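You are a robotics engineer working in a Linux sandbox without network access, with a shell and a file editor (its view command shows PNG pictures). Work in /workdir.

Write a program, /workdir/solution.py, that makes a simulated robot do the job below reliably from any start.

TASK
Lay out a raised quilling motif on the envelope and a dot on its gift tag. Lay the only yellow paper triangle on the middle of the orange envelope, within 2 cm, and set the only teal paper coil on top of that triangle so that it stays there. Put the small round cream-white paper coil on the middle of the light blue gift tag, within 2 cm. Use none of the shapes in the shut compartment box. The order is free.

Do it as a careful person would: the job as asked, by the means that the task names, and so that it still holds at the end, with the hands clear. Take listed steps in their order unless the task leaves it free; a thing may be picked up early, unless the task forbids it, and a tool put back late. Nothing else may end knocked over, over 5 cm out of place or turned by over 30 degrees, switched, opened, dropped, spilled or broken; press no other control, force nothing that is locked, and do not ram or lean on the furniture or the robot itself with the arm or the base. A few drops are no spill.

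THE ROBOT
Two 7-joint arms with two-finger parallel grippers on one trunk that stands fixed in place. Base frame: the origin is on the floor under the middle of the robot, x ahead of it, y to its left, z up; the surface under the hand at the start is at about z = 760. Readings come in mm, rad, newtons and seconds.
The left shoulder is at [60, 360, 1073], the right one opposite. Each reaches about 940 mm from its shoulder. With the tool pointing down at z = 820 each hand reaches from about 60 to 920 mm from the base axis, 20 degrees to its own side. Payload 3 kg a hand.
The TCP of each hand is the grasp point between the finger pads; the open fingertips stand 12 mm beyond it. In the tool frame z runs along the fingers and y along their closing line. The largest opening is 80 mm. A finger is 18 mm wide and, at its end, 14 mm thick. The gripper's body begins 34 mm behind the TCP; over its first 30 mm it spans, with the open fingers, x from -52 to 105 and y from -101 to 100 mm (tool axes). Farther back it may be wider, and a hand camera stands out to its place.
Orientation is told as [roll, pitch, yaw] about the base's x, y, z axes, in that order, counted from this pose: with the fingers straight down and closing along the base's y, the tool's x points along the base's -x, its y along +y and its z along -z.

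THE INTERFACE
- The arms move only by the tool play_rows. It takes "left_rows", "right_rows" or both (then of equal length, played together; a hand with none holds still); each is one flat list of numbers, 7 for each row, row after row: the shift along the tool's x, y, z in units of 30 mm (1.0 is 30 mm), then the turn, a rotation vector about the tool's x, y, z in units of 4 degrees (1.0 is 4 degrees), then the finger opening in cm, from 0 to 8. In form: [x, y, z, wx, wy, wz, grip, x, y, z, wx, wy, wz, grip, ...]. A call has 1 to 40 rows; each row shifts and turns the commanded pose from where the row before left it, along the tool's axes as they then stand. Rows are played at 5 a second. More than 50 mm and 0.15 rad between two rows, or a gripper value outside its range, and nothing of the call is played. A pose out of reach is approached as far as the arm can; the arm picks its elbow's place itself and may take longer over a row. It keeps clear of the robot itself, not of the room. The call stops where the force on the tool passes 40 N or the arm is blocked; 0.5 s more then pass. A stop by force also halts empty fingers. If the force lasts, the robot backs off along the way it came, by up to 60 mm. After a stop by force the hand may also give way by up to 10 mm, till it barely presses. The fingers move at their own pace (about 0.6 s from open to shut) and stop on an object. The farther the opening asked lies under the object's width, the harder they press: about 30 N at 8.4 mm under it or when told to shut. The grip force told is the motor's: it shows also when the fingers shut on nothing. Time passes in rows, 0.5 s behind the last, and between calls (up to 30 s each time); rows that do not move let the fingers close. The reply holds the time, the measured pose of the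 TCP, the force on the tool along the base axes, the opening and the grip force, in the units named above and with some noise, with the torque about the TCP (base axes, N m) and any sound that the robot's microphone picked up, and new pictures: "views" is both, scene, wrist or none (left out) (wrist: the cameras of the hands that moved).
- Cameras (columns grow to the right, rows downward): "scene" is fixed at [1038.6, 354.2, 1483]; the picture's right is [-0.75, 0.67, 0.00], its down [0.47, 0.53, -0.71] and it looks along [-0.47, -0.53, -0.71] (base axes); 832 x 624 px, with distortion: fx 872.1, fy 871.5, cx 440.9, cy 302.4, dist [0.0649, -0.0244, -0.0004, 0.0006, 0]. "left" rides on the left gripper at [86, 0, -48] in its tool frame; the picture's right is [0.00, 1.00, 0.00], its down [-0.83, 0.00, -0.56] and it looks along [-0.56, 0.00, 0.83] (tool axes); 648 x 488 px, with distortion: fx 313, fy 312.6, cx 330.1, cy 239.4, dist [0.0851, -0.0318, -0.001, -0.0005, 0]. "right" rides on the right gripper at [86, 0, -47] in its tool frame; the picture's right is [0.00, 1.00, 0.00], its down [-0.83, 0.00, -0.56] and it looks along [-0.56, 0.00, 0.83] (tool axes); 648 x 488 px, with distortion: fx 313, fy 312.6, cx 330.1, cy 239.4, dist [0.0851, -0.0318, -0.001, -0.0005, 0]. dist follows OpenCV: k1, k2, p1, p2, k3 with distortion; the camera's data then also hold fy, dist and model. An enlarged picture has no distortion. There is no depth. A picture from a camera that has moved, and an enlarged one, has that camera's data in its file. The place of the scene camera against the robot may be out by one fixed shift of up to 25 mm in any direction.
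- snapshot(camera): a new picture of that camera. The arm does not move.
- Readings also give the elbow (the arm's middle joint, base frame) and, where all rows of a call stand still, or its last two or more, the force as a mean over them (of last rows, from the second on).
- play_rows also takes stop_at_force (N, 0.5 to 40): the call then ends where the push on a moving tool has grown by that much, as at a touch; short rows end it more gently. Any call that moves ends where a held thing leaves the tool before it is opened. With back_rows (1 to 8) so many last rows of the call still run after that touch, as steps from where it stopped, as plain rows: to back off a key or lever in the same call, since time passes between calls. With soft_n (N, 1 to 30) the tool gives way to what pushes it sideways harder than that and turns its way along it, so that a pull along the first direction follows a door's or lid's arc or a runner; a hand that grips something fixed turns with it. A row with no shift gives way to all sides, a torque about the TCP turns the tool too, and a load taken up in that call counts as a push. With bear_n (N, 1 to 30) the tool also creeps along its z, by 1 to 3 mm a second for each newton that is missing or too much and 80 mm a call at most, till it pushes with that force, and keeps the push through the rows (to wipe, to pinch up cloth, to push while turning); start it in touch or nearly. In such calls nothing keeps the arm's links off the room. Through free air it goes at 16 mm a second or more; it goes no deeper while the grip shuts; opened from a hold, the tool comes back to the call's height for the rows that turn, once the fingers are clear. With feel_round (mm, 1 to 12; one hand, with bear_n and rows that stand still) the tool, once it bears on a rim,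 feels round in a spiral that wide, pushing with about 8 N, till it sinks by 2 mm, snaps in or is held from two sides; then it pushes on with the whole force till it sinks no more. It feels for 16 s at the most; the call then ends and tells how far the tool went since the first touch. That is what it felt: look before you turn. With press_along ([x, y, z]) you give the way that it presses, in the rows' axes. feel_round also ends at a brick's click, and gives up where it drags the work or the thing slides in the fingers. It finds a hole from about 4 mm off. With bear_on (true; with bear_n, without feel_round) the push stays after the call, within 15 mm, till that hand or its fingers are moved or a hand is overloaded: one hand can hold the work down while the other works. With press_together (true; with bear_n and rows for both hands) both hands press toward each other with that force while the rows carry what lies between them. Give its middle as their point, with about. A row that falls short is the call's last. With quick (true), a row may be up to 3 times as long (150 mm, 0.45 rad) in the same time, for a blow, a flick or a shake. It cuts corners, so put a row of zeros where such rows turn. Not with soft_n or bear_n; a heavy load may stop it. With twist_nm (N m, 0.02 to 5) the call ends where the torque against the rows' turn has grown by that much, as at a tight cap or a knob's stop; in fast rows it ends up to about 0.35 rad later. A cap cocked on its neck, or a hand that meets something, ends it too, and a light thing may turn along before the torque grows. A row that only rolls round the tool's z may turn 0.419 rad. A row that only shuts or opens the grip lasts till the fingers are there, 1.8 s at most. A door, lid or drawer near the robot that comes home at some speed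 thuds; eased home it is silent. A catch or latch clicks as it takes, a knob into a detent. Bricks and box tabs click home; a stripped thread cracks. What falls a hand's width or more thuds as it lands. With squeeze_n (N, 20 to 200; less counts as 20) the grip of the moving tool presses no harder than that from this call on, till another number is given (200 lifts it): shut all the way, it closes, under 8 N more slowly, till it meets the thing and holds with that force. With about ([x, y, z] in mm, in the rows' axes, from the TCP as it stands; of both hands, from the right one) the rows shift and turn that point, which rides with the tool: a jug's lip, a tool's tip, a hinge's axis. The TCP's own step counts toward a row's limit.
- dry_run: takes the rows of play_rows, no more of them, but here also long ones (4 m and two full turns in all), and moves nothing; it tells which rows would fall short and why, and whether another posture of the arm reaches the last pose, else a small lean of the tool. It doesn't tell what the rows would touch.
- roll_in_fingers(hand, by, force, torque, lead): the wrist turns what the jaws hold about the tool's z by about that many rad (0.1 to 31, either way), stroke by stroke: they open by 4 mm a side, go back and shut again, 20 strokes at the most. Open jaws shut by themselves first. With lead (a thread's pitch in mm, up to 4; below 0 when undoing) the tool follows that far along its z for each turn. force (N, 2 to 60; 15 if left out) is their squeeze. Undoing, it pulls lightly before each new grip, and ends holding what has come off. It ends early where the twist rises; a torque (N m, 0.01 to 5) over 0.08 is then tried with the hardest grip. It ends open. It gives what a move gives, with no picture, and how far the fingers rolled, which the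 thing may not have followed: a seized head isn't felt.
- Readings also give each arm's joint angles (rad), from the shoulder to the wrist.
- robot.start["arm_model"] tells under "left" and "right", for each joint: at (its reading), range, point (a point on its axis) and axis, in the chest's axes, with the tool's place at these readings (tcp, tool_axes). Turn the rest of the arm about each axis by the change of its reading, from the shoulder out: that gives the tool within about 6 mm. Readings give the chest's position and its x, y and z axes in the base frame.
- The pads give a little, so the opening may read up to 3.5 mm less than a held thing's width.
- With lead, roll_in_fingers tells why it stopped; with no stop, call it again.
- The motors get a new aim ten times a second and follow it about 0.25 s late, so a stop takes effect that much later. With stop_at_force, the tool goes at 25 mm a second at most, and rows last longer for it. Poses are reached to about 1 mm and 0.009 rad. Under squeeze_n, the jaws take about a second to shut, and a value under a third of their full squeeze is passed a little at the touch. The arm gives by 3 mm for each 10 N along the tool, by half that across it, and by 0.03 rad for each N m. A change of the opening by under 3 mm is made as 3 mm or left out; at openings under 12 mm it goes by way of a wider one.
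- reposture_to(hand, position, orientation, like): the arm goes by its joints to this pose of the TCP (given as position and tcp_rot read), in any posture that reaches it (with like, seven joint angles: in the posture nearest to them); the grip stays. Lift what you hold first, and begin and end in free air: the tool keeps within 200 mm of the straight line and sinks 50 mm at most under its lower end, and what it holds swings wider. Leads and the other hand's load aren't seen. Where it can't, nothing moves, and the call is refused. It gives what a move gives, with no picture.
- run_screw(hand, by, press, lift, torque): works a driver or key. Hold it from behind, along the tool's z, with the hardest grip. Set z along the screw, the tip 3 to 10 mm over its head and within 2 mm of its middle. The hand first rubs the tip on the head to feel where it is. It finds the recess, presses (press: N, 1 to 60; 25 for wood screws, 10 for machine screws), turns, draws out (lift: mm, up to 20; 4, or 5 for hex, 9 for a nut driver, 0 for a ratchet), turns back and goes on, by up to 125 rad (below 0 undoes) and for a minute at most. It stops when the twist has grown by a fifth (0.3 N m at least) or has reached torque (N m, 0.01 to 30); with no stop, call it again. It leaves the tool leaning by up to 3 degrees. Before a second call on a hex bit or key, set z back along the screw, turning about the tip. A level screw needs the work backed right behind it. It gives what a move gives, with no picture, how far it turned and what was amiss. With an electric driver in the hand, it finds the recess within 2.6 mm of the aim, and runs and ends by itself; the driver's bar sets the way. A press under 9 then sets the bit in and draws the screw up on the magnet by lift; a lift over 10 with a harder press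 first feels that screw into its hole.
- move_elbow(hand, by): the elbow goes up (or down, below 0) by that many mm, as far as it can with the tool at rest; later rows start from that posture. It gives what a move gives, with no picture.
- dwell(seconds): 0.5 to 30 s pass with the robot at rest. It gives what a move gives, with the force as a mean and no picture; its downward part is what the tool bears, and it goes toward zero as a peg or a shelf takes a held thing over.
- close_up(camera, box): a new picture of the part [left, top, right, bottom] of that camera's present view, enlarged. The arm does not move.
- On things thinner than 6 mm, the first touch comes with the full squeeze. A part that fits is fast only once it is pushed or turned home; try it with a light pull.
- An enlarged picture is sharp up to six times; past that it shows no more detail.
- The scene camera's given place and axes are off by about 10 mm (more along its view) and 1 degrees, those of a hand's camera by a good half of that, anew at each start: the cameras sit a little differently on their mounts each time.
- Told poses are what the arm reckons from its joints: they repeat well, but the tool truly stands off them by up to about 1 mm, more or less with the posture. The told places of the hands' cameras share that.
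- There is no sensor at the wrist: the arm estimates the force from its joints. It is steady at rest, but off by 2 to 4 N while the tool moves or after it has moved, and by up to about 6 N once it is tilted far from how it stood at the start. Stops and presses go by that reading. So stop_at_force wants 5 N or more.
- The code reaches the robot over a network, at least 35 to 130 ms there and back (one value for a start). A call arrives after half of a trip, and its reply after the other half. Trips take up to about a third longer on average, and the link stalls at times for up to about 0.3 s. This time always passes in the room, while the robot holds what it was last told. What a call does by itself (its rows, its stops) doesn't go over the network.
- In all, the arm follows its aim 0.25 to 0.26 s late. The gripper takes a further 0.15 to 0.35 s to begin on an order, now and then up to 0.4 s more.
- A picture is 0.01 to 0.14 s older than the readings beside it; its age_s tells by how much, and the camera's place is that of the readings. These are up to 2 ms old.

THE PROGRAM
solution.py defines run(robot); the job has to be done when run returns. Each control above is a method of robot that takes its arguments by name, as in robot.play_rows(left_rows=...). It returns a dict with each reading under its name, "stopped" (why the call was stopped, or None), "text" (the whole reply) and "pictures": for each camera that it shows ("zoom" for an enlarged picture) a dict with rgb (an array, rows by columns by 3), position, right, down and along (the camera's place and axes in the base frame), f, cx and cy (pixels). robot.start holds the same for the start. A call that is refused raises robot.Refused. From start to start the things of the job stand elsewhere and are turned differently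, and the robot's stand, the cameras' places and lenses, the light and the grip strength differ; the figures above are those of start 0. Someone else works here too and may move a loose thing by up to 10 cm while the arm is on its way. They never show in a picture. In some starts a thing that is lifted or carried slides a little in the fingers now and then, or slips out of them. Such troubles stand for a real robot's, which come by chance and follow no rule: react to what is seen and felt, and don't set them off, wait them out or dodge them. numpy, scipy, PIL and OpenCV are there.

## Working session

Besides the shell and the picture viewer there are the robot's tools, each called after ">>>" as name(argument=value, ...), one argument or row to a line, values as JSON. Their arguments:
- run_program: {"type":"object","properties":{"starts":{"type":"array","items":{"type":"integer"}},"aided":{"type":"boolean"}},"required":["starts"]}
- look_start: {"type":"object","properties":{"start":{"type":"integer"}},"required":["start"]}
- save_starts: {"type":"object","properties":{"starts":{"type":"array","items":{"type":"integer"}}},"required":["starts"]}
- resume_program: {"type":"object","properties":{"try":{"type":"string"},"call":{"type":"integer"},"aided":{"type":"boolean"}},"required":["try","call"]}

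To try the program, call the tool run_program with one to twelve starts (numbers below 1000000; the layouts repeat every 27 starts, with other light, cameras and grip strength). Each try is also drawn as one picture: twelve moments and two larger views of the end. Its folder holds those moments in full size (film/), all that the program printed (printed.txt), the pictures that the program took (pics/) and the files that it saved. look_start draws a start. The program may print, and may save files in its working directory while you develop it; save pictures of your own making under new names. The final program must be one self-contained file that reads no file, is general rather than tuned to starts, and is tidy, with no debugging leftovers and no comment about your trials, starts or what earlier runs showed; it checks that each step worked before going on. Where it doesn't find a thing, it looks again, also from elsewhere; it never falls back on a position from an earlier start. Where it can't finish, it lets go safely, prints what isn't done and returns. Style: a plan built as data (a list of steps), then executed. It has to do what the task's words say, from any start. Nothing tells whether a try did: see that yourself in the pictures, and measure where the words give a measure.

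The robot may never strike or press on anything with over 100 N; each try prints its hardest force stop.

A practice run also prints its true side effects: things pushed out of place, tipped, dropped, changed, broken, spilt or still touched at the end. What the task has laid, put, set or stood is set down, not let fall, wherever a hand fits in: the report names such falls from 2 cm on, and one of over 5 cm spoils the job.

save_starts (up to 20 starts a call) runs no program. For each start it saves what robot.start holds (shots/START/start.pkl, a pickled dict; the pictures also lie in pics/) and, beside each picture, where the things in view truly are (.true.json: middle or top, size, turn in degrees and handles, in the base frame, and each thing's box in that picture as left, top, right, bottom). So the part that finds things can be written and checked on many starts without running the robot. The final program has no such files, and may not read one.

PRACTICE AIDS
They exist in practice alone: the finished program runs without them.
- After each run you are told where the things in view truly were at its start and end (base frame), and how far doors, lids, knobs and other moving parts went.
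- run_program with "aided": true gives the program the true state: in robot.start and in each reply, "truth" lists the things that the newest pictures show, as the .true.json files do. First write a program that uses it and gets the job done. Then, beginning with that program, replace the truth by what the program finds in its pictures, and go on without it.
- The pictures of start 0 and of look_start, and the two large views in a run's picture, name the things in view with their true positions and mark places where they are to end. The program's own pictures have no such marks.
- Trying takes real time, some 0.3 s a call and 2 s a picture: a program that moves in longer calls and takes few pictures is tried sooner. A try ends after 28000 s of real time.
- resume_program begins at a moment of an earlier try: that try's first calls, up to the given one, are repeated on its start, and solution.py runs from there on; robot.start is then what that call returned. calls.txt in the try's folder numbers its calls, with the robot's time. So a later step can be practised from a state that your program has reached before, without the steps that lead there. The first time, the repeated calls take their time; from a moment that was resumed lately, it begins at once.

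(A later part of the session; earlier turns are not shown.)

```bash
cd /workdir; cat > dev/mont.py <<'E'
import pickle,numpy as np,sys,cv2
cam=sys.argv[1]; ids=[int(a) for a in sys.argv[3:]]
ims=[]
for i in ids:
    s=pickle.load(open(f'shots/{i}/start.pkl','rb'))
    im=s['pictures'][cam]['rgb'][:,:,::-1].copy()
    cv2.putText(im,str(i),(5,25),0,0.9,(0,0,255),2); ims.append(im)
while len(ims)%2: ims.append(ims[0]*0)
cv2.imwrite(sys.argv[2],np.vstack([np.hstack(ims[i:i+2]) for i in range(0,len(ims),2)]))
E
python3 dev/mont.py scene dev/m1.png 0 1 2 3; python3 dev/mont.py scene dev/m2.png 4 5 6 7;  python3 dev/mont.py scene dev/m3.png 8 9 10 11
cat > dev/summ2.py <<'E'
import pickle,json,numpy as np,sys
for i in range(0,40):
    s=pickle.load(open(f'shots/{i}/start.pkl','rb'))
    t=json.load(open(f'shots/{i}/pics/000_scene.true.json'))['things']
    print(i,[ (o['centre'][:2],o['yaw'],o['size'][0]) for o in t[:5]], t[1]['centre'][2])
E
python3 dev/summ2.py | sed 's/\.0//g'
```

```text
0 [([614, 137], -5, 18), ([750, 0], -91, 195), ([641, 157], -110, 8), ([570, -100], -90, 7), ([803, -181], 131, 90)] 760
1 [([507, 171], 145, 18), ([700, 0], -91, 195), ([580, 192], -59, 8), ([495, -119], 112, 7), ([684, -214], -41, 90)] 760
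2 [([505, 98], 17, 18), ([700, 0], -91, 195), ([543, 94], -75, 8), ([436, -167], -159, 7), ([594, -383], -98, 90)] 760
3 [([611, 122], 139, 18), ([750, 0], -91, 195), ([607, 249], -128, 8), ([542, -99], -57, 7), ([708, -179], -146, 90)] 760
4 [([468, 66], -90, 18), ([650, 0], -91, 195), ([524, 25], -76, 8), ([333, -215], -172, 7), ([565, -302], -93, 90)] 760
5 [([384, 43], -19, 18), ([650, -50], -91, 195), ([487, -31], 50, 8), ([425, -171], 102, 7), ([737, -293], 45, 90)] 760
6 [([554, 99], 149, 18), ([700, -50], -91, 195), ([583, 192], 88, 8), ([468, -193], -111, 7), ([624, -239], 42, 90)] 760
7 [([643, 175], -169, 18), ([750, 0], -91, 195), ([673, 201], -8, 8), ([389, -226], 155, 7), ([704, -160], 178, 90)] 760
8 [([591, 129], -43, 18), ([700, 0], -91, 195), ([561, 276], 33, 8), ([394, -180], -64, 7), ([800, -210], -153, 90)] 760
9 [([458, 144], 78, 18), ([700, 50], -91, 195), ([552, 67], 148, 8), ([520, -50], -90, 7), ([693, -140], -164, 90)] 760
10 [([420, 168], -41, 18), ([700, 50], -91, 195), ([542, 49], 170, 8), ([480, -75], 96, 7), ([688, -179], -82, 90)] 760
11 [([619, 194], 41, 18), ([700, 50], -91, 195), ([562, 57], 123, 8), ([520, -50], -90, 7), ([754, -252], -35, 90)] 760
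12 [([501, 205], 119, 18), ([650, 50], -91, 195), ([497, 288], -30, 8), ([428, -88], 129, 7), ([605, -180], 94, 90)] 760
13 [([633, 102], 156, 18), ([750, -50], -91, 195), ([663, 195], 41, 8), ([542, -159], -7, 7), ([643, -319], -2, 90)] 760
14 [([533, 102], -79, 18), ([750, -50], -91, 195), ([590, 6], -41, 8), ([510, -189], -6, 7), ([763, -228], -46, 90)] 760
15 [([613, 194], -94, 18), ([700, 50], -91, 195), ([596, 312], -34, 8), ([381, -163], 29, 7), ([749, -110], 38, 90)] 760
16 [([498, 148], -94, 18), ([700, 0], -91, 195), ([569, 123], 110, 8), ([429, -175], -93, 7), ([739, -207], 55, 90)] 760
17 [([427, 109], -28, 18), ([700, 50], -91, 195), ([565, 74], -15, 8), ([494, -72], 142, 7), ([649, -168], -130, 90)] 760
18 [([530, 158], -90, 18), ([650, 0], -91, 195), ([568, 175], -81, 8), ([452, -117], 131, 7), ([637, -177], -59, 90)] 760
19 [([520, 106], 33, 18), ([650, -50], -91, 195), ([552, 68], -91, 8), ([488, -121], -114, 7), ([621, -428], -84, 90)] 760
20 [([452, 71], 105, 18), ([700, 0], -91, 195), ([547, 82], -112, 8), ([477, -113], -130, 7), ([623, -180], 68, 90)] 760
21 [([561, 124], 169, 18), ([700, 0], -91, 195), ([562, 17], 32, 8), ([501, -117], 13, 7), ([706, -170], -88, 90)] 760
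22 [([563, 112], -130, 18), ([750, 50], -91, 195), ([603, 209], 122, 8), ([456, -141], -10, 7), ([673, -161], 173, 90)] 760
23 [([530, 208], -90, 18), ([650, 50], -91, 195), ([556, 252], -115, 8), ([390, -112], 73, 7), ([581, -163], 42, 90)] 760
24 [([516, 90], -83, 18), ([750, 0], -91, 195), ([620, 33], -40, 8), ([600, -69], 21, 7), ([755, -196], -46, 90)] 760
25 [([368, 110], -176, 18), ([650, 50], -91, 195), ([464, 102], 115, 8), ([405, -90], -138, 7), ([637, -122], 161, 90)] 760
26 [([425, 163], 57, 18), ([650, 0], -91, 195), ([500, 50], -90, 8), ([433, -120], 49, 7), ([718, -201], -34, 90)] 760
27 [([614, 137], -5, 18), ([750, 0], -91, 195), ([641, 157], -110, 8), ([570, -100], -90, 7), ([803, -181], 131, 90)] 760
28 [([507, 171], 145, 18), ([700, 0], -91, 195), ([580, 192], -59, 8), ([495, -119], 112, 7), ([684, -214], -41, 90)] 760
29 [([505, 98], 17, 18), ([700, 0], -91, 195), ([543, 94], -75, 8), ([436, -167], -159, 7), ([594, -383], -98, 90)] 760
30 [([611, 122], 139, 18), ([750, 0], -91, 195), ([607, 249], -128, 8), ([542, -99], -57, 7), ([708, -179], -146, 90)] 760
31 [([468, 66], -90, 18), ([650, 0], -91, 195), ([524, 25], -76, 8), ([333, -215], -172, 7), ([565, -302], -93, 90)] 760
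32 [([384, 43], -19, 18), ([650, -50], -91, 195), ([487, -31], 50, 8), ([425, -171], 102, 7), ([737, -293], 45, 90)] 760
33 [([554, 99], 148, 18), ([700, -50], -91, 195), ([583, 192], 88, 8), ([468, -193], -111, 7), ([624, -239], 42, 90)] 760
34 [([644, 175], -169, 18), ([750, 0], -91, 195), ([673, 201], -8, 8), ([389, -226], 155, 7), ([704, -160], 178, 90)] 760
35 [([591, 129], -43, 18), ([700, 0], -91, 195), ([561, 276], 33, 8), ([394, -180], -64, 7), ([800, -210], -153, 90)] 760
36 [([458, 144], 78, 18), ([700, 50], -91, 195), ([552, 67], 148, 8), ([520, -50], -90, 7), ([693, -140], -164, 90)] 760
37 [([420, 168], -41, 18), ([700, 50], -91, 195), ([542, 49], 170, 8), ([480, -75], 96, 7), ([688, -179], -82, 90)] 760
38 [([619, 194], 41, 18), ([700, 50], -91, 195), ([562, 57], 123, 8), ([520, -50], -90, 7), ([754, -252], -35, 90)] 760
39 [([501, 205], 119, 18), ([650, 50], -91, 195), ([497, 288], -30, 8), ([428, -88], 129, 7), ([605, -180], 94, 90)] 760
```

View /workdir/dev/m1.png

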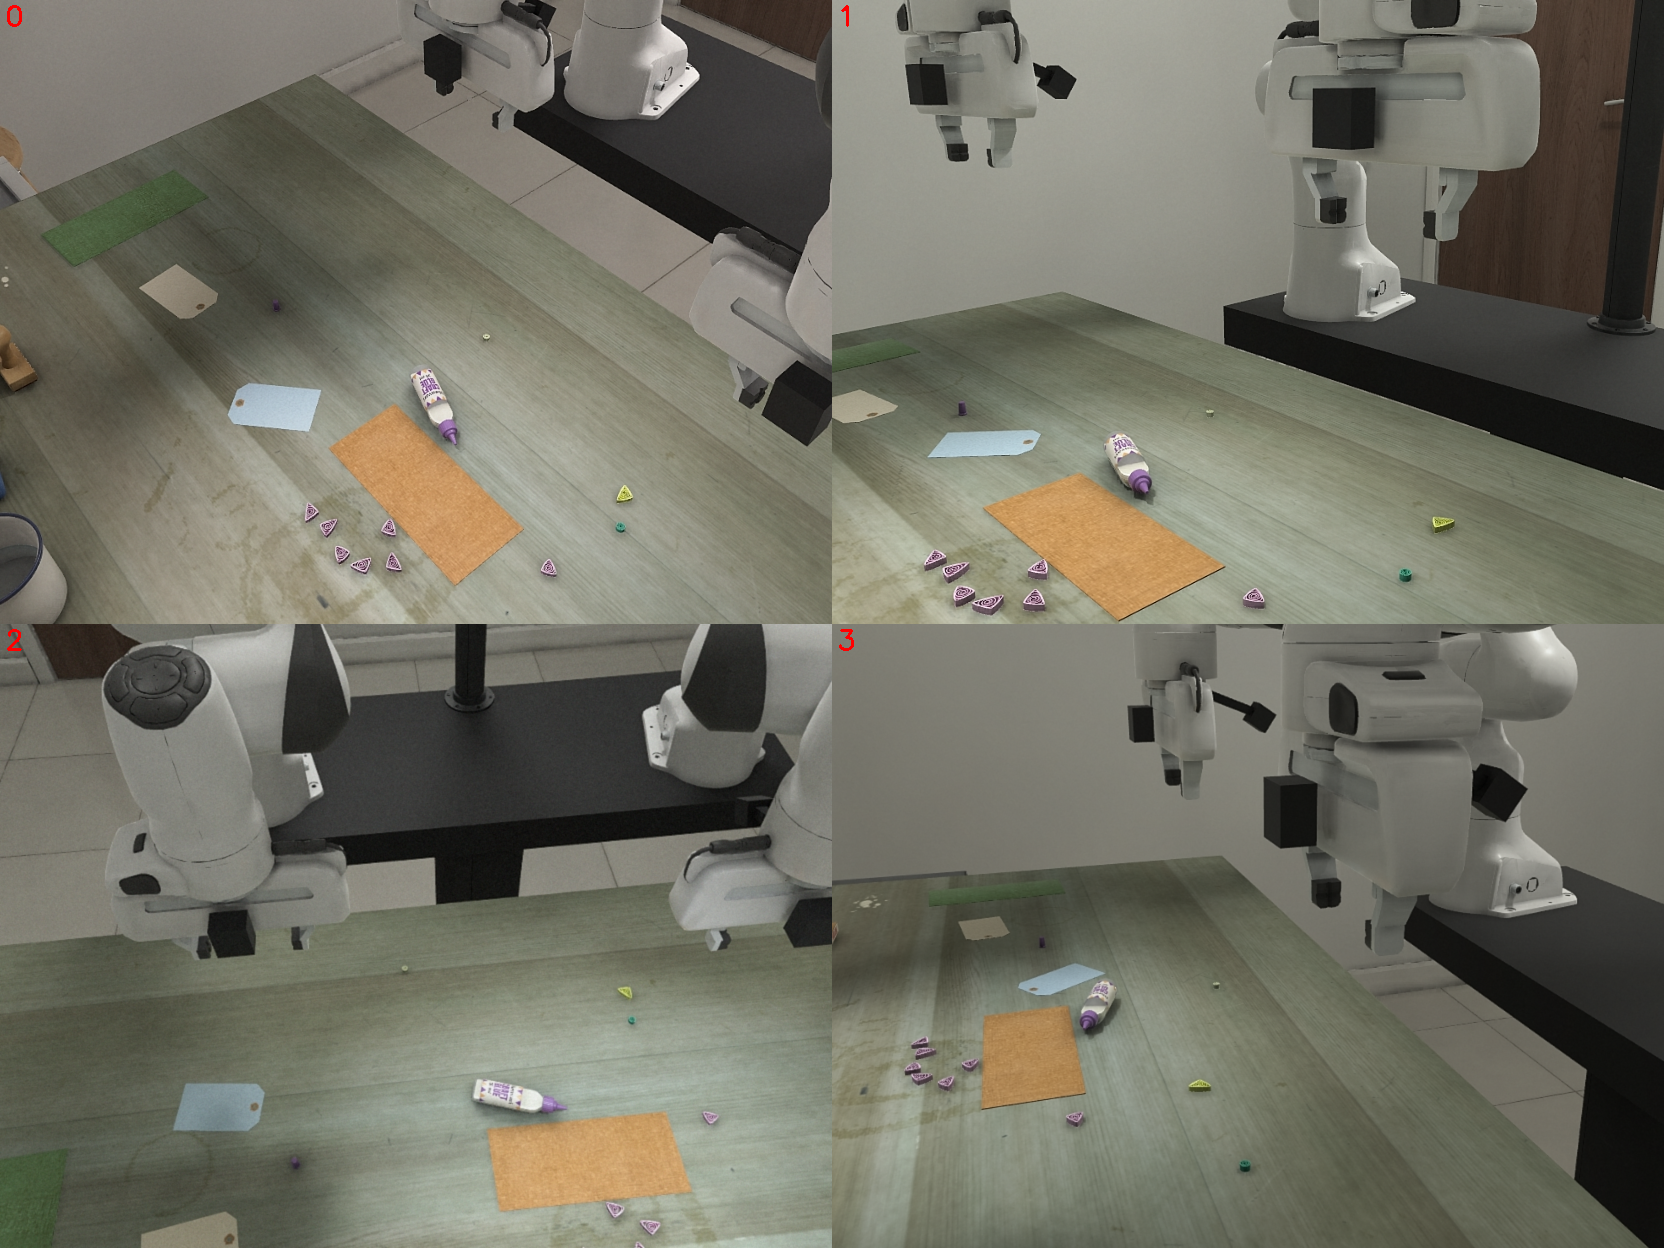

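View /workdir/dev/m2.png

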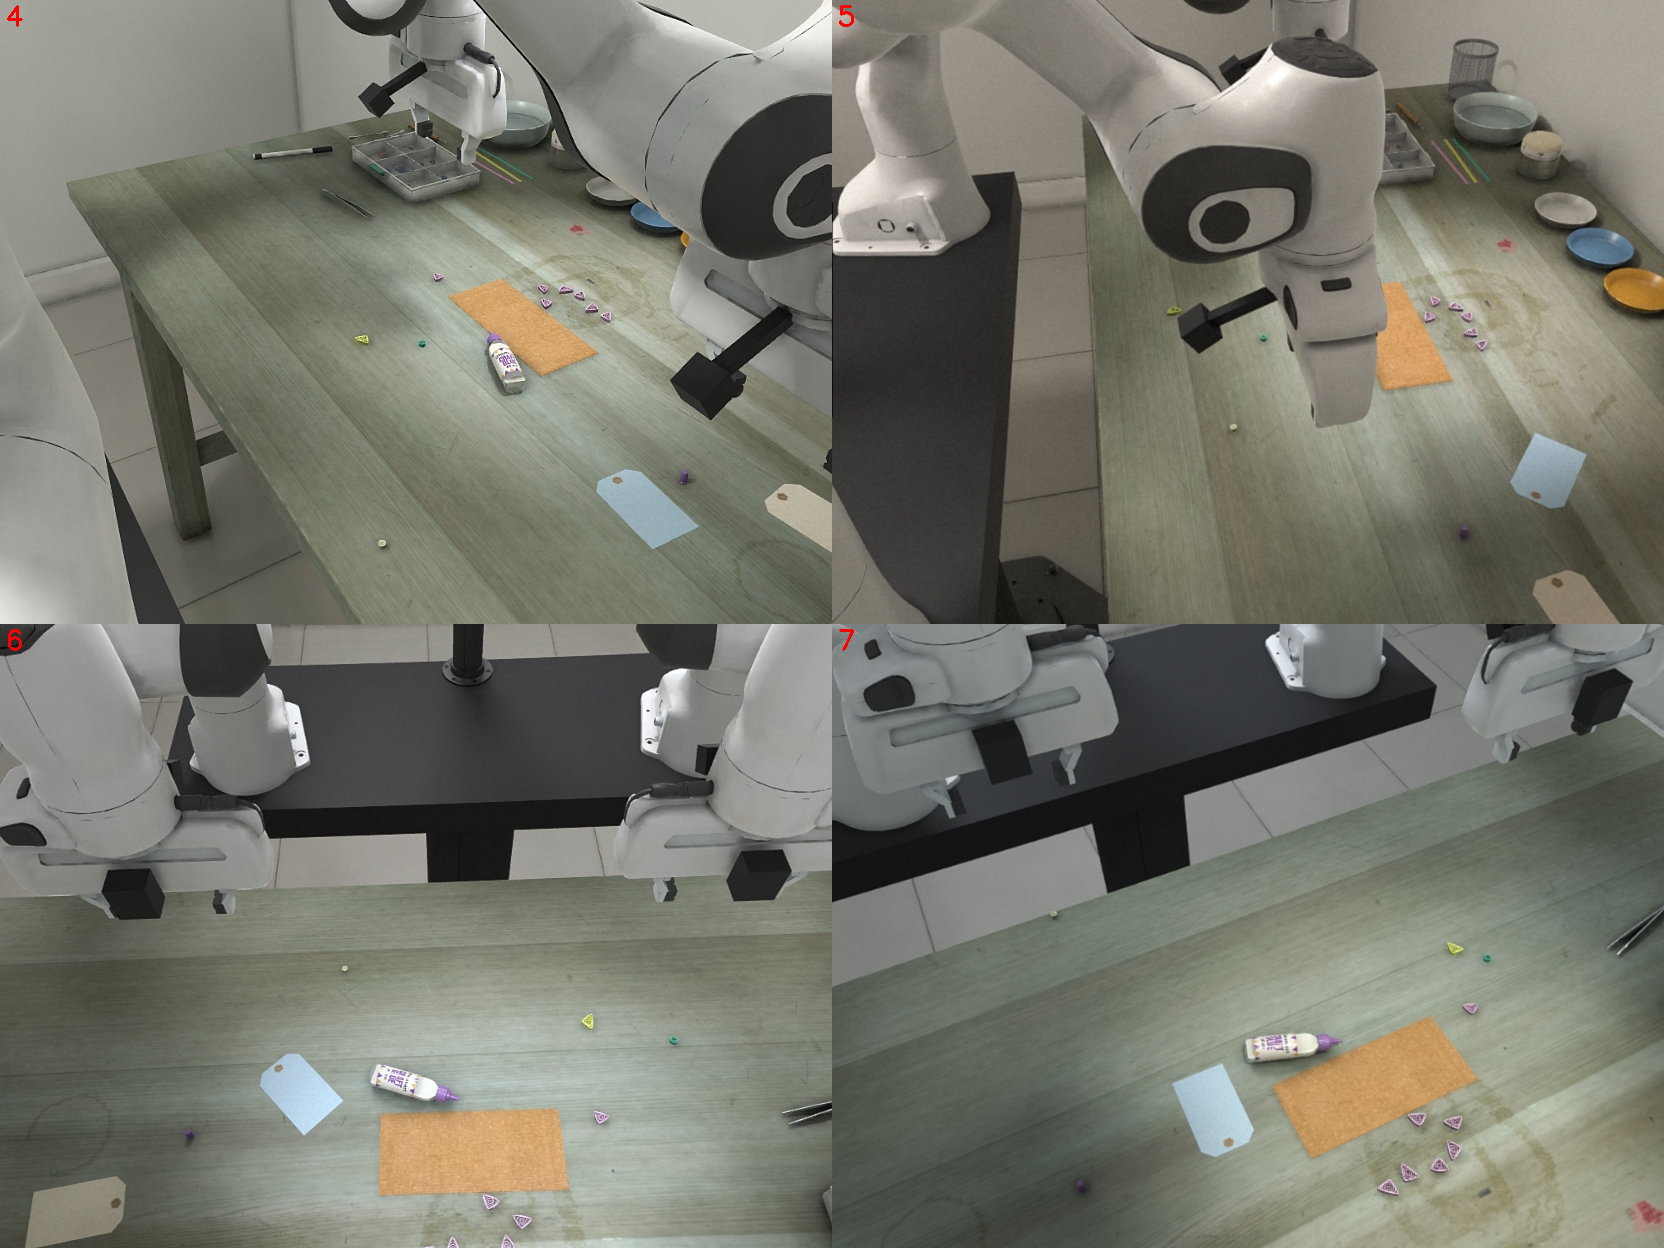

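```bash
cd /workdir; cat > dev/lib0.py <<'E'
import numpy as np, cv2, pickle
from scipy.spatial.transform import Rotation as Rot
DOWN=np.diag([-1.,1,-1])
def rot(yaw=0,pitch=0,roll=0): return Rot.from_euler('xyz',[roll,pitch,yaw]).as_matrix()@DOWN
class Arm:
    def __init__(s,robot,side):
        s.r=robot; s.side=side; s.last=robot.start; s.grip=80.
    @property
    def p(s): return np.array(s.last[s.side+'_position'],float)
    @property
    def R(s): return Rot.from_euler('xyz',s.last[s.side+'_tcp_rot']).as_matrix()@DOWN
    def play(s,rows,**k):
        s.last=s.r.play_rows(**{s.side+'_rows':[float(v) for r in rows for v in r]},**k); return s.last
    def move(s,p,R=None,grip=None,step=30,hold=1,**k):
        p=np.array(p,float); R=s.R if R is None else R
        if grip is not None: s.grip=grip
        p0,R0=s.p,s.R
        w=Rot.from_matrix(R0.T@R).as_rotvec()
        n=int(max(np.linalg.norm(p-p0)/step,np.linalg.norm(w)/0.1))+1
        rows=[]
        for i in range(n):
            Ri=R0@Rot.from_rotvec(w*i/n).as_matrix()
            rows.append([*(Ri.T@(p-p0)/n/30),*(np.degrees(w/n)/4),s.grip/10])
        rows+=[[0]*6+[s.grip/10]]*hold
        o=s.play(rows,**k)
        print(s.side,'move',p.round(1),'err',(s.p-p).round(2),np.round(Rot.from_matrix(s.R@R.T).as_rotvec(),4),'F',o[s.side+'_ft_force'],'w',o[s.side+'_gripper_width'],o[s.side+'_gripper_force'],o['stopped'],'t',o['t'])
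        return o
def proj(pic,P):
    d=np.atleast_2d(P)-pic['position']; z=d@pic['along']; x=d@pic['right']/z; y=d@pic['down']/z
    k=pic.get('dist'); 
    if k is not None:
        r2=x*x+y*y; g=1+k[0]*r2+k[1]*r2*r2
        x,y=x*g+2*k[2]*x*y+k[3]*(r2+2*x*x), y*g+k[2]*(r2+2*y*y)+2*k[3]*x*y
    return np.c_[pic['cx']+pic['f']*x,pic['cy']+pic.get('fy',pic['f'])*y]
E
cat > dev/e1.py <<'E'
def run(robot):
    T=robot.start['truth']; print(type(T)); 
    th=T if isinstance(T,list) else T['things']
    print(th[:3])
    tri=np.array(th[0]['centre']); teal=np.array(th[2]['centre']); cream=np.array(th[3]['centre'])
    L=Arm(robot,'left'); R=Arm(robot,'right')
    log=[]
    def zoom(a,P,half):
        o=robot.snapshot(camera=a.side); pic=o['pictures'][a.side]
        u,v=proj(pic,P)[0]
        box=[int(max(0,u-half)),int(max(0,v-half*.75)),int(min(648,u+half)),int(min(488,v+half*.75))]
        z=robot.close_up(camera=a.side,box=box)
        print(box,{k:(v if k!='rgb' else v.shape) for k,v in z['pictures']['zoom'].items()})
        print({k:(v if k!='rgb' else v.shape) for k,v in pic.items()})
        log.append((o,z))
    R.move([380,-200,1000],rot(),views='wrist')
    L.move([380,200,1000],rot(),views='both')
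    print(L.last['text'])
    L.move([tri[0]+60,tri[1],830],rot(),views='none'); zoom(L,tri,54)
    L.move([tri[0],tri[1],800],rot(),views='none',grip=30); zoom(L,tri,70)
    L.move([teal[0]+60,teal[1],830],rot(),views='none'); zoom(L,teal,54)
    L.move([teal[0],teal[1],800],rot(),views='none',grip=20); zoom(L,teal,70)
    L.move([500,250,800],rot(),views='none',grip=20)
    L.move([500,250,778],rot(),views='none',grip=20)
    L.move([500,250,778],rot(),views='none',grip=20)
    L.move([500,250,766],rot(),views='none',step=1,stop_at_force=5); print(L.last['text'])
    for i in range(6):
        L.play([[0,0,-0.5/30,0,0,0,2]]+[[0,0,0,0,0,0,2]]*3,views='none'); print(L.p,L.last['left_ft_force'])
    L.move([500,250,900],rot(),views='none',grip=80)
    R.move([cream[0]+60,cream[1],830],rot(),views='none'); zoom(R,cream,54)
    R.move([cream[0],cream[1],800],rot(),views='none',grip=20); zoom(R,cream,70)
    R.move([600,-450,1050],rot(),views='wrist',grip=80)
    L.move([650,400,950],rot(),views='wrist',grip=80)
    zoom(L,[850,400,765],110)
    pickle.dump(log,open('log.pkl','wb'))
E
cat dev/lib0.py dev/e1.py > solution.py
```

```text
(no output)
```

>>> run_program(
  starts=[0],
  aided=true,
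)

```text
start 0: the program ran to its end; ended at 39 s after 35 calls; force stops 1, the hardest at 40 N; side effects: none; picture: runs/003_start0/film.png
truly, at the start (base frame, mm): quilled triangle middle [614.0, 137.0, 762.0], turned -5.0 degrees; gift envelope middle [750.0, 0.0, 760.0], turned -91.0 degrees; quilled coil middle [641.0, 157.0, 762.0], turned -110.0 degrees; quilled coil middle [570.0, -100.0, 762.0], turned -90.0 degrees; gift tag middle [803.0, -181.0, 760.0], turned 131.0 degrees; tweezer leg middle [714.0, 394.0, 765.0], turned to -0.0 degrees (shut 0.0, open 6.0); quilled triangle middle [721.0, 143.0, 762.0], turned -90.0 degrees; craft tweezers middle [720.0, 394.0, 765.0], turned -78.0 degrees; craft glue bottle middle [678.0, -65.0, 772.0], turned -20.0 degrees; craft glue tip cap middle [720.0, -300.0, 767.0], turned -90.0 degrees; quilled triangle middle [823.0, 367.0, 766.0], turned -90.0 degrees; orange envelope end middle [751.0, 74.0, 760.0], turned to 0.1 degrees (shut 0.0, open 70.0); quilled triangle middle [825.0, 394.0, 766.0], turned -90.0 degrees; quilled triangle middle [848.0, 365.0, 766.0], turned -90.0 degrees; craft glue nozzle middle [693.0, -22.0, 772.0], turned -20.0 degrees; quilled triangle middle [825.0, 431.0, 766.0], turned -90.0 degrees
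truly, at the end (base frame, mm): quilled triangle middle [614.0, 137.0, 762.0], turned -5.0 degrees; gift envelope middle [750.0, 0.0, 760.0], turned -91.0 degrees; quilled coil middle [641.0, 157.0, 762.0], turned -110.0 degrees; quilled coil middle [570.0, -100.0, 762.0], turned -90.0 degrees; gift tag middle [803.0, -181.0, 760.0], turned 131.0 degrees; tweezer leg middle [714.0, 394.0, 765.0], turned to -0.0 degrees (shut 0.0, open 6.0); craft tweezers middle [720.0, 394.0, 765.0], turned -78.0 degrees; quilled triangle middle [825.0, 394.0, 766.0], turned -90.0 degrees; quilled triangle middle [825.0, 431.0, 766.0], turned -90.0 degrees; quilled triangle middle [823.0, 367.0, 766.0], turned -90.0 degrees; quilled triangle middle [827.0, 458.0, 766.0], turned -90.0 degrees; quilled triangle middle [825.0, 496.0, 766.0], turned -90.0 degrees; quilled triangle middle [848.0, 365.0, 766.0], turned -90.0 degrees; quilled triangle middle [853.0, 434.0, 766.0], turned -90.0 degrees; quilled triangle middle [852.0, 456.0, 766.0], turned -90.0 degrees; compartment box lid middle [868.0, 445.0, 783.0], turned to -0.0 degrees (shut 0.0, open 115.0)
truly, parts that move: tweezer leg turns from 0 (shut) to 6 (open) degrees: -0 at the start, -0 to -0 on the way, -0 at the end; orange envelope end turns from 0 (shut) to 70 (open) degrees: 0.1 at the start, 0.1 to 0.1 on the way, 0.1 at the end; orange envelope end turns from 0 (shut) to 70 (open) degrees: 0.1 at the start, 0.1 to 0.1 on the way, 0.1 at the end; orange envelope end turns from 0 (shut) to 70 (open) degrees: -0.6 at the start, -0.6 to -0.6 on the way, -0.6 at the end; compartment box lid turns from 0 (shut) to 115 (open) degrees: -0 at the start, -0 to -0 on the way, -0 at the end; green envelope end turns from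 0 (shut) to 70 (open) degrees: 0.1 at the start, 0.1 to 0.1 on the way, 0.1 at the end; green envelope end turns from 0 (shut) to 70 (open) degrees: -0.6 at the start, -0.6 to -0.6 on the way, -0.6 at the end; green envelope flap turns from 0 (shut) to 178 (open) degrees: -0 at the start, -0 to -0 on the way, -0 at the end
775.6] [-0.3, 0.2, 0.2]
left move [500. 250. 900.] err [-0.3 -0.1  0. ] [ 0.    -0.004  0.002] F [-1.1, 1.0, 0.8] w 79.8 0.1 None t 28.2
right move [ 630. -100.  830.] err [-0.2  0.   0.2] [0. 0. 0.] F [-1.4, 0.8, 0.6] w 80.0 0.1 None t 31.2
[274, 72, 382, 153] {'position': array([544.5, -99.6, 877.7]), 'right': array([0.e+00, 1.e+00, 3.e-04]), 'down': array([ 8.268e-01, -1.000e-04,  5.624e-01]), 'along': array([ 5.624e-01,  2.000e-04, -8.269e-01]), 'f': 1894.8, 'cx': 336.4, 'cy': 999.1, 'age_s': 0.031, 'rgb': (488, 648, 3)}
{'position': array([544.5, -99.6, 877.8]), 'right': array([0.e+00, 1.e+00, 3.e-04]), 'down': array([ 8.268e-01, -2.000e-04,  5.624e-01]), 'along': array([ 5.624e-01,  3.000e-04, -8.268e-01]), 'f': 313.0, 'cx': 330.1, 'cy': 239.4, 'fy': 312.6, 'dist': array([ 0.0851, -0.0318, -0.001 , -0.0005,  0.    ]), 'model': 'radial', 'age_s': 0.027, 'rgb': (488, 648, 3)}
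right move [ 570. -100.  800.] err [ 0.2 -0.1 -0.1] [ 0.002 -0.002  0.   ] F [-0.2, -0.1, 0.6] w 19.8 0.1 None t 32.7
[259, 247, 399, 352] {'position': array([484.5, -99.8, 847.3]), 'right': array([7.e-04, 1.e+00, 8.e-04]), 'down': array([ 0.8271, -0.001 ,  0.5621]), 'along': array([ 5.621e-01,  2.000e-04, -8.271e-01]), 'f': 1454.9, 'cx': 328.9, 'cy': -33.5, 'age_s': 0.025, 'rgb': (488, 648, 3)}
{'position': array([484.4, -99.8, 847.3]), 'right': array([7.e-04, 1.e+00, 8.e-04]), 'down': array([ 0.827 , -0.001 ,  0.5622]), 'along': array([ 5.622e-01,  2.000e-04, -8.270e-01]), 'f': 313.0, 'cx': 330.1, 'cy': 239.4, 'fy': 312.6, 'dist': array([ 0.0851, -0.0318, -0.001 , -0.0005,  0.    ]), 'model': 'radial', 'age_s': 0.044, 'rgb': (488, 648, 3)}
right move [ 600. -450. 1050.] err [0.7 0.4 0. ] [-0.003  0.002  0.004] F [-1.3, 1.6, 0.7] w 80.0 0.1 None t 36.6
left move [650. 400. 950.] err [ 0.5 -0.1 -1.2] [-0.001  0.002  0.   ] F [1.4, -0.9, -0.5] w 79.8 0.0 None t 39.0
[220, 252, 440, 417] {'position': array([564.9, 399.9, 996.1]), 'right': array([ 1.0e-04,  1.0e+00, -1.6e-03]), 'down': array([8.279e-01, 8.000e-04, 5.607e-01]), 'along': array([ 0.5607, -0.0014, -0.8279]), 'f': 931.2, 'cx': 324.0, 'cy': -33.9, 'age_s': 0.045, 'rgb': (488, 648, 3)}
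{'position': array([564.9, 399.9, 996.1]), 'right': array([ 0.    ,  1.    , -0.0017]), 'down': array([0.8281, 0.001 , 0.5605]), 'along': array([ 0.5605, -0.0015, -0.8281]), 'f': 313.0, 'cx': 330.1, 'cy': 239.4, 'fy': 312.6, 'dist': array([ 0.0851, -0.0318, -0.001 , -0.0005,  0.    ]), 'model': 'radial', 'age_s': 0.031, 'rgb': (488, 648, 3)}
```

```bash
cd /workdir; ls runs/003_start0 runs/003_start0/pics; grep -v "^{'pos\|^\[.*{'pos" runs/003_start0/printed.txt | cut -c1-400; cat runs/003_start0/calls.txt | cut -c1-200
```

```text
runs/003_start0:
calls.txt
film
film.png
log.pkl
pics
printed.txt
solution.py

runs/003_start0/pics:
000_left.json
000_left.png
000_right.json
000_right.png
000_scene.json
000_scene.png
001_right.json
001_right.png
002_left.json
002_left.png
002_scene.json
002_scene.png
004_left.json
004_left.png
005_zoom.json
005_zoom.png
007_left.json
007_left.png
008_zoom.json
008_zoom.png
011_left.json
011_left.png
012_zoom.json
012_zoom.png
014_left.json
014_left.png
015_zoom.json
015_zoom.png
031_right.json
031_right.png
032_zoom.json
032_zoom.png
034_right.json
034_right.png
035_zoom.json
035_zoom.png
036_right.json
036_right.png
038_left.json
038_left.png
039_left.json
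039_left.png
040_zoom.json
040_zoom.png
<class 'list'>
[{'name': 'quilled triangle', 'centre': [614.0, 137.0, 762.0], 'size': [18.0, 15.0, 5.0], 'yaw': -5.0, 'tilt': 0, 'foot_top_z': [760.0, 765.0]}, {'name': 'gift envelope', 'centre': [750.0, 0.0, 760.0], 'size': [195.0, 86.0, 1.0], 'yaw': -91.0, 'tilt': 0, 'foot_top_z': [760.0, 761.0]}, {'name': 'quilled coil', 'centre': [641.0, 157.0, 762.0], 'size': [8.0, 8.0, 5.0], 'yaw': -110.0, 'tilt': 0, 'foot
right move [ 380. -200. 1000.] err [-0.3 -0.1 -0.3] [ 0.    -0.002  0.   ] F [-1.0, 0.9, 1.0] w 80.0 0.1 None t 1.6
left move [ 380.  200. 1000.] err [-0.3  0.3 -0.5] [0. 0. 0.] F [0.4, 0.4, 0.1] w 80.0 0.0 None t 4.2
t: 4.2
left_position: [379.7, 200.3, 999.5]
left_tcp_rot: [0.0, 0.0, 0.0]
left_ft_force: [0.4, 0.4, 0.1]
left_ft_torque: [-0.03, 0.17, 0.08]
left_gripper_width: 80.0
left_gripper_force: 0.0
left_joint angles: [0.258, -0.506, 0.213, 2.763, 0.134, 0.88, 0.361]
left_elbow: [-24.9, 364.0, 1388.1]
right_position: [380.0, -200.1, 999.6]
right_tcp_rot: [0.0, 0.0, 0.0]
right_ft_force: [-1.1, 1.0, 0.2]
right_ft_torque: [0.17, -0.23, 0.05]
right_gripper_width: 80.0
right_gripper_force: 0.1
right_joint angles: [0.293, -0.501, 0.176, 2.763, 0.11, 0.876, 0.377]
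right_elbow: [-21.9, -369.0, 1388.9]
left joints allow a turn about the tool's z of: [4.887, -2.443]
chest position: [0.0, -0.0, 1072.9]
chest axes: [[1.0, 0.0001, -0.0001], [-0.0001, 1.0, 0.0], [0.0001, 0.0, 1.0]]
left move [674. 137. 830.] err [-0.3 -0.3 -0.3] [0.    0.002 0.   ] F [0.0, 0.0, 1.4] w 80.0 0.1 None t 7.4
left move [614. 137. 800.] err [-0.1 -0.4  0.8] [ 0.    -0.002  0.   ] F [2.0, -0.1, 1.0] w 30.4 0.1 None t 8.9
left move [701. 157. 830.] err [ 0.   0.  -0.2] [0.    0.    0.002] F [-0.7, 0.1, -2.5] w 30.4 0.0 None t 10.6
left move [641. 157. 800.] err [-0.1 -0.2  0.3] [ 0.    -0.002  0.002] F [1.3, 1.7, 0.3] w 20.2 0.1 None t 12.1
left move [500. 250. 800.] err [ 0.1  1.  -0.1] [ 0.    -0.002  0.002] F [0.0, 0.8, -0.1] w 20.2 0.2 None t 14.2
left move [500. 250. 778.] err [0.4 0.  0.2] [ 0.     0.002 -0.007] F [0.4, 0.6, 0.0] w 20.2 0.1 None t 15.1
left move [500. 250. 778.] err [-0.2 -0.8  0.1] [-0.     0.001  0.002] F [0.9, 0.6, -0.6] w 20.2 0.1 None t 16.1
left move [500. 250. 766.] err [-0.2  0.4  6.6] [-0.     0.001  0.002] F [0.1, -0.7, 0.2] w 20.2 0.1 stopped in row 9 (left hand): the force on the tool passed its limit at 40 N (the readings are from after the stop); the commanded pose is now the measured one t 18.3
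t: 18.3
left_position: [499.8, 250.4, 772.6]
left_tcp_rot: [0.0, 0.001, 0.002]
left_ft_force: [0.1, -0.7, 0.2]
left_ft_torque: [0.08, 0.16, 0.08]
left_gripper_width: 20.2
left_gripper_force: 0.1
left_joint angles: [0.115, 0.393, 0.099, 2.515, -0.161, 0.241, 0.365]
left_elbow: [254.0, 329.0, 1334.0]
right_position: [379.8, -200.1, 999.7]
right_tcp_rot: [0.0, 0.0, 0.0]
right_ft_force: [-1.3, 1.6, 2.5]
right_ft_torque: [0.01, -0.1, -0.14]
right_gripper_width: 80.0
right_gripper_force: 0.1
right_joint angles: [0.293, -0.503, 0.176, 2.763, 0.11, 0.876, 0.377]
right_elbow: [-22.0, -370.0, 1389.0]
left joints allow a turn about the tool's z of: [4.712, -2.618]
chest position: [0.0, -0.0, 1072.9]
chest axes: [[1.0, 0.0, 0.0], [0.0, 1.0, 0.0], [0.0, 0.0, 1.0]]
stops so far: 1, the hardest at 40 N
stopped in row 9 (left hand): the force on the tool passed its limit at 40 N (the readings are from after the stop); the commanded pose is now the measured one
[499.8 250.4 772.6] [0.1, -0.7, 0.2]
[499.8 250.3 773.6] [0.4, 0.2, -0.3]
[499.8 250.3 773.6] [0.4, 0.3, -0.1]
[499.8 250.2 774.5] [0.0, 1.1, 0.6]
[499.8 250.2 774.5] [-0.1, 1.1, 0.7]
[499.7 250.1 775.6] [-0.3, 0.2, 0.2]
left move [500. 250. 900.] err [-0.3 -0.1  0. ] [ 0.    -0.004  0.002] F [-1.1, 1.0, 0.8] w 79.8 0.1 None t 28.2
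right move [ 630. -100.  830.] err [-0.2  0.   0.2] [0. 0. 0.] F [-1.4, 0.8, 0.6] w 80.0 0.1 None t 31.2
right move [ 570. -100.  800.] err [ 0.2 -0.1 -0.1] [ 0.002 -0.002  0.   ] F [-0.2, -0.1, 0.6] w 19.8 0.1 None t 32.7
right move [ 600. -450. 1050.] err [0.7 0.4 0. ] [-0.003  0.002  0.004] F [-1.3, 1.6, 0.7] w 80.0 0.1 None t 36.6
left move [650. 400. 950.] err [ 0.5 -0.1 -1.2] [-0.001  0.002  0.   ] F [1.4, -0.9, -0.5] w 79.8 0.0 None t 39.0
1 1.6 s play_rows
2 4.2 s play_rows
3 7.4 s play_rows
4 7.5 s snapshot
5 7.5 s close_up
6 8.9 s play_rows
7 9.0 s snapshot
8 9.0 s close_up
9 10.6 s play_rows
10 10.7 s snapshot
11 10.7 s close_up
12 12.1 s play_rows
13 12.1 s snapshot
14 12.2 s close_up
15 14.2 s play_rows
16 15.1 s play_rows
17 16.1 s play_rows
18 18.3 s play_rows
19 19.7 s play_rows
20 21.0 s play_rows
21 22.4 s play_rows
22 23.8 s play_rows
23 25.1 s play_rows
24 26.5 s play_rows
25 28.2 s play_rows
26 31.2 s play_rows
27 31.2 s snapshot
28 31.3 s close_up
29 32.7 s play_rows
30 32.8 s snapshot
31 32.8 s close_up
32 36.6 s play_rows
33 39.0 s play_rows
34 39.1 s snapshot
35 39.1 s close_up
```

```bash
cd /workdir; cat > dev/tile.py <<'E'
import sys,cv2,numpy as np,os
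out=sys.argv[1]; n=int(sys.argv[2]); sc=float(sys.argv[3]); ims=[]
for f in sys.argv[4:]:
    im=cv2.imread(f); im=cv2.resize(im,(int(648*sc),int(488*sc)),interpolation=cv2.INTER_AREA)
    cv2.putText(im,os.path.basename(f)[:-4],(4,16),0,0.5,(0,0,255),1); ims.append(im)
while len(ims)%n: ims.append(ims[0]*0)
cv2.imwrite(out,np.vstack([np.hstack(ims[i:i+n]) for i in range(0,len(ims),n)]))
E
P=runs/003_start0/pics; python3 dev/tile.py dev/t1.png 2 1 $P/001_right.png $P/002_left.png $P/036_right.png $P/040_zoom.png; python3 dev/tile.py dev/t2.png 3 0.85 $P/005_zoom.png $P/012_zoom.png $P/032_zoom.png $P/008_zoom.png $P/015_zoom.png $P/035_zoom.png $P/007_left.png $P/014_left.png $P/034_right.png
```

```text
(no output)
```

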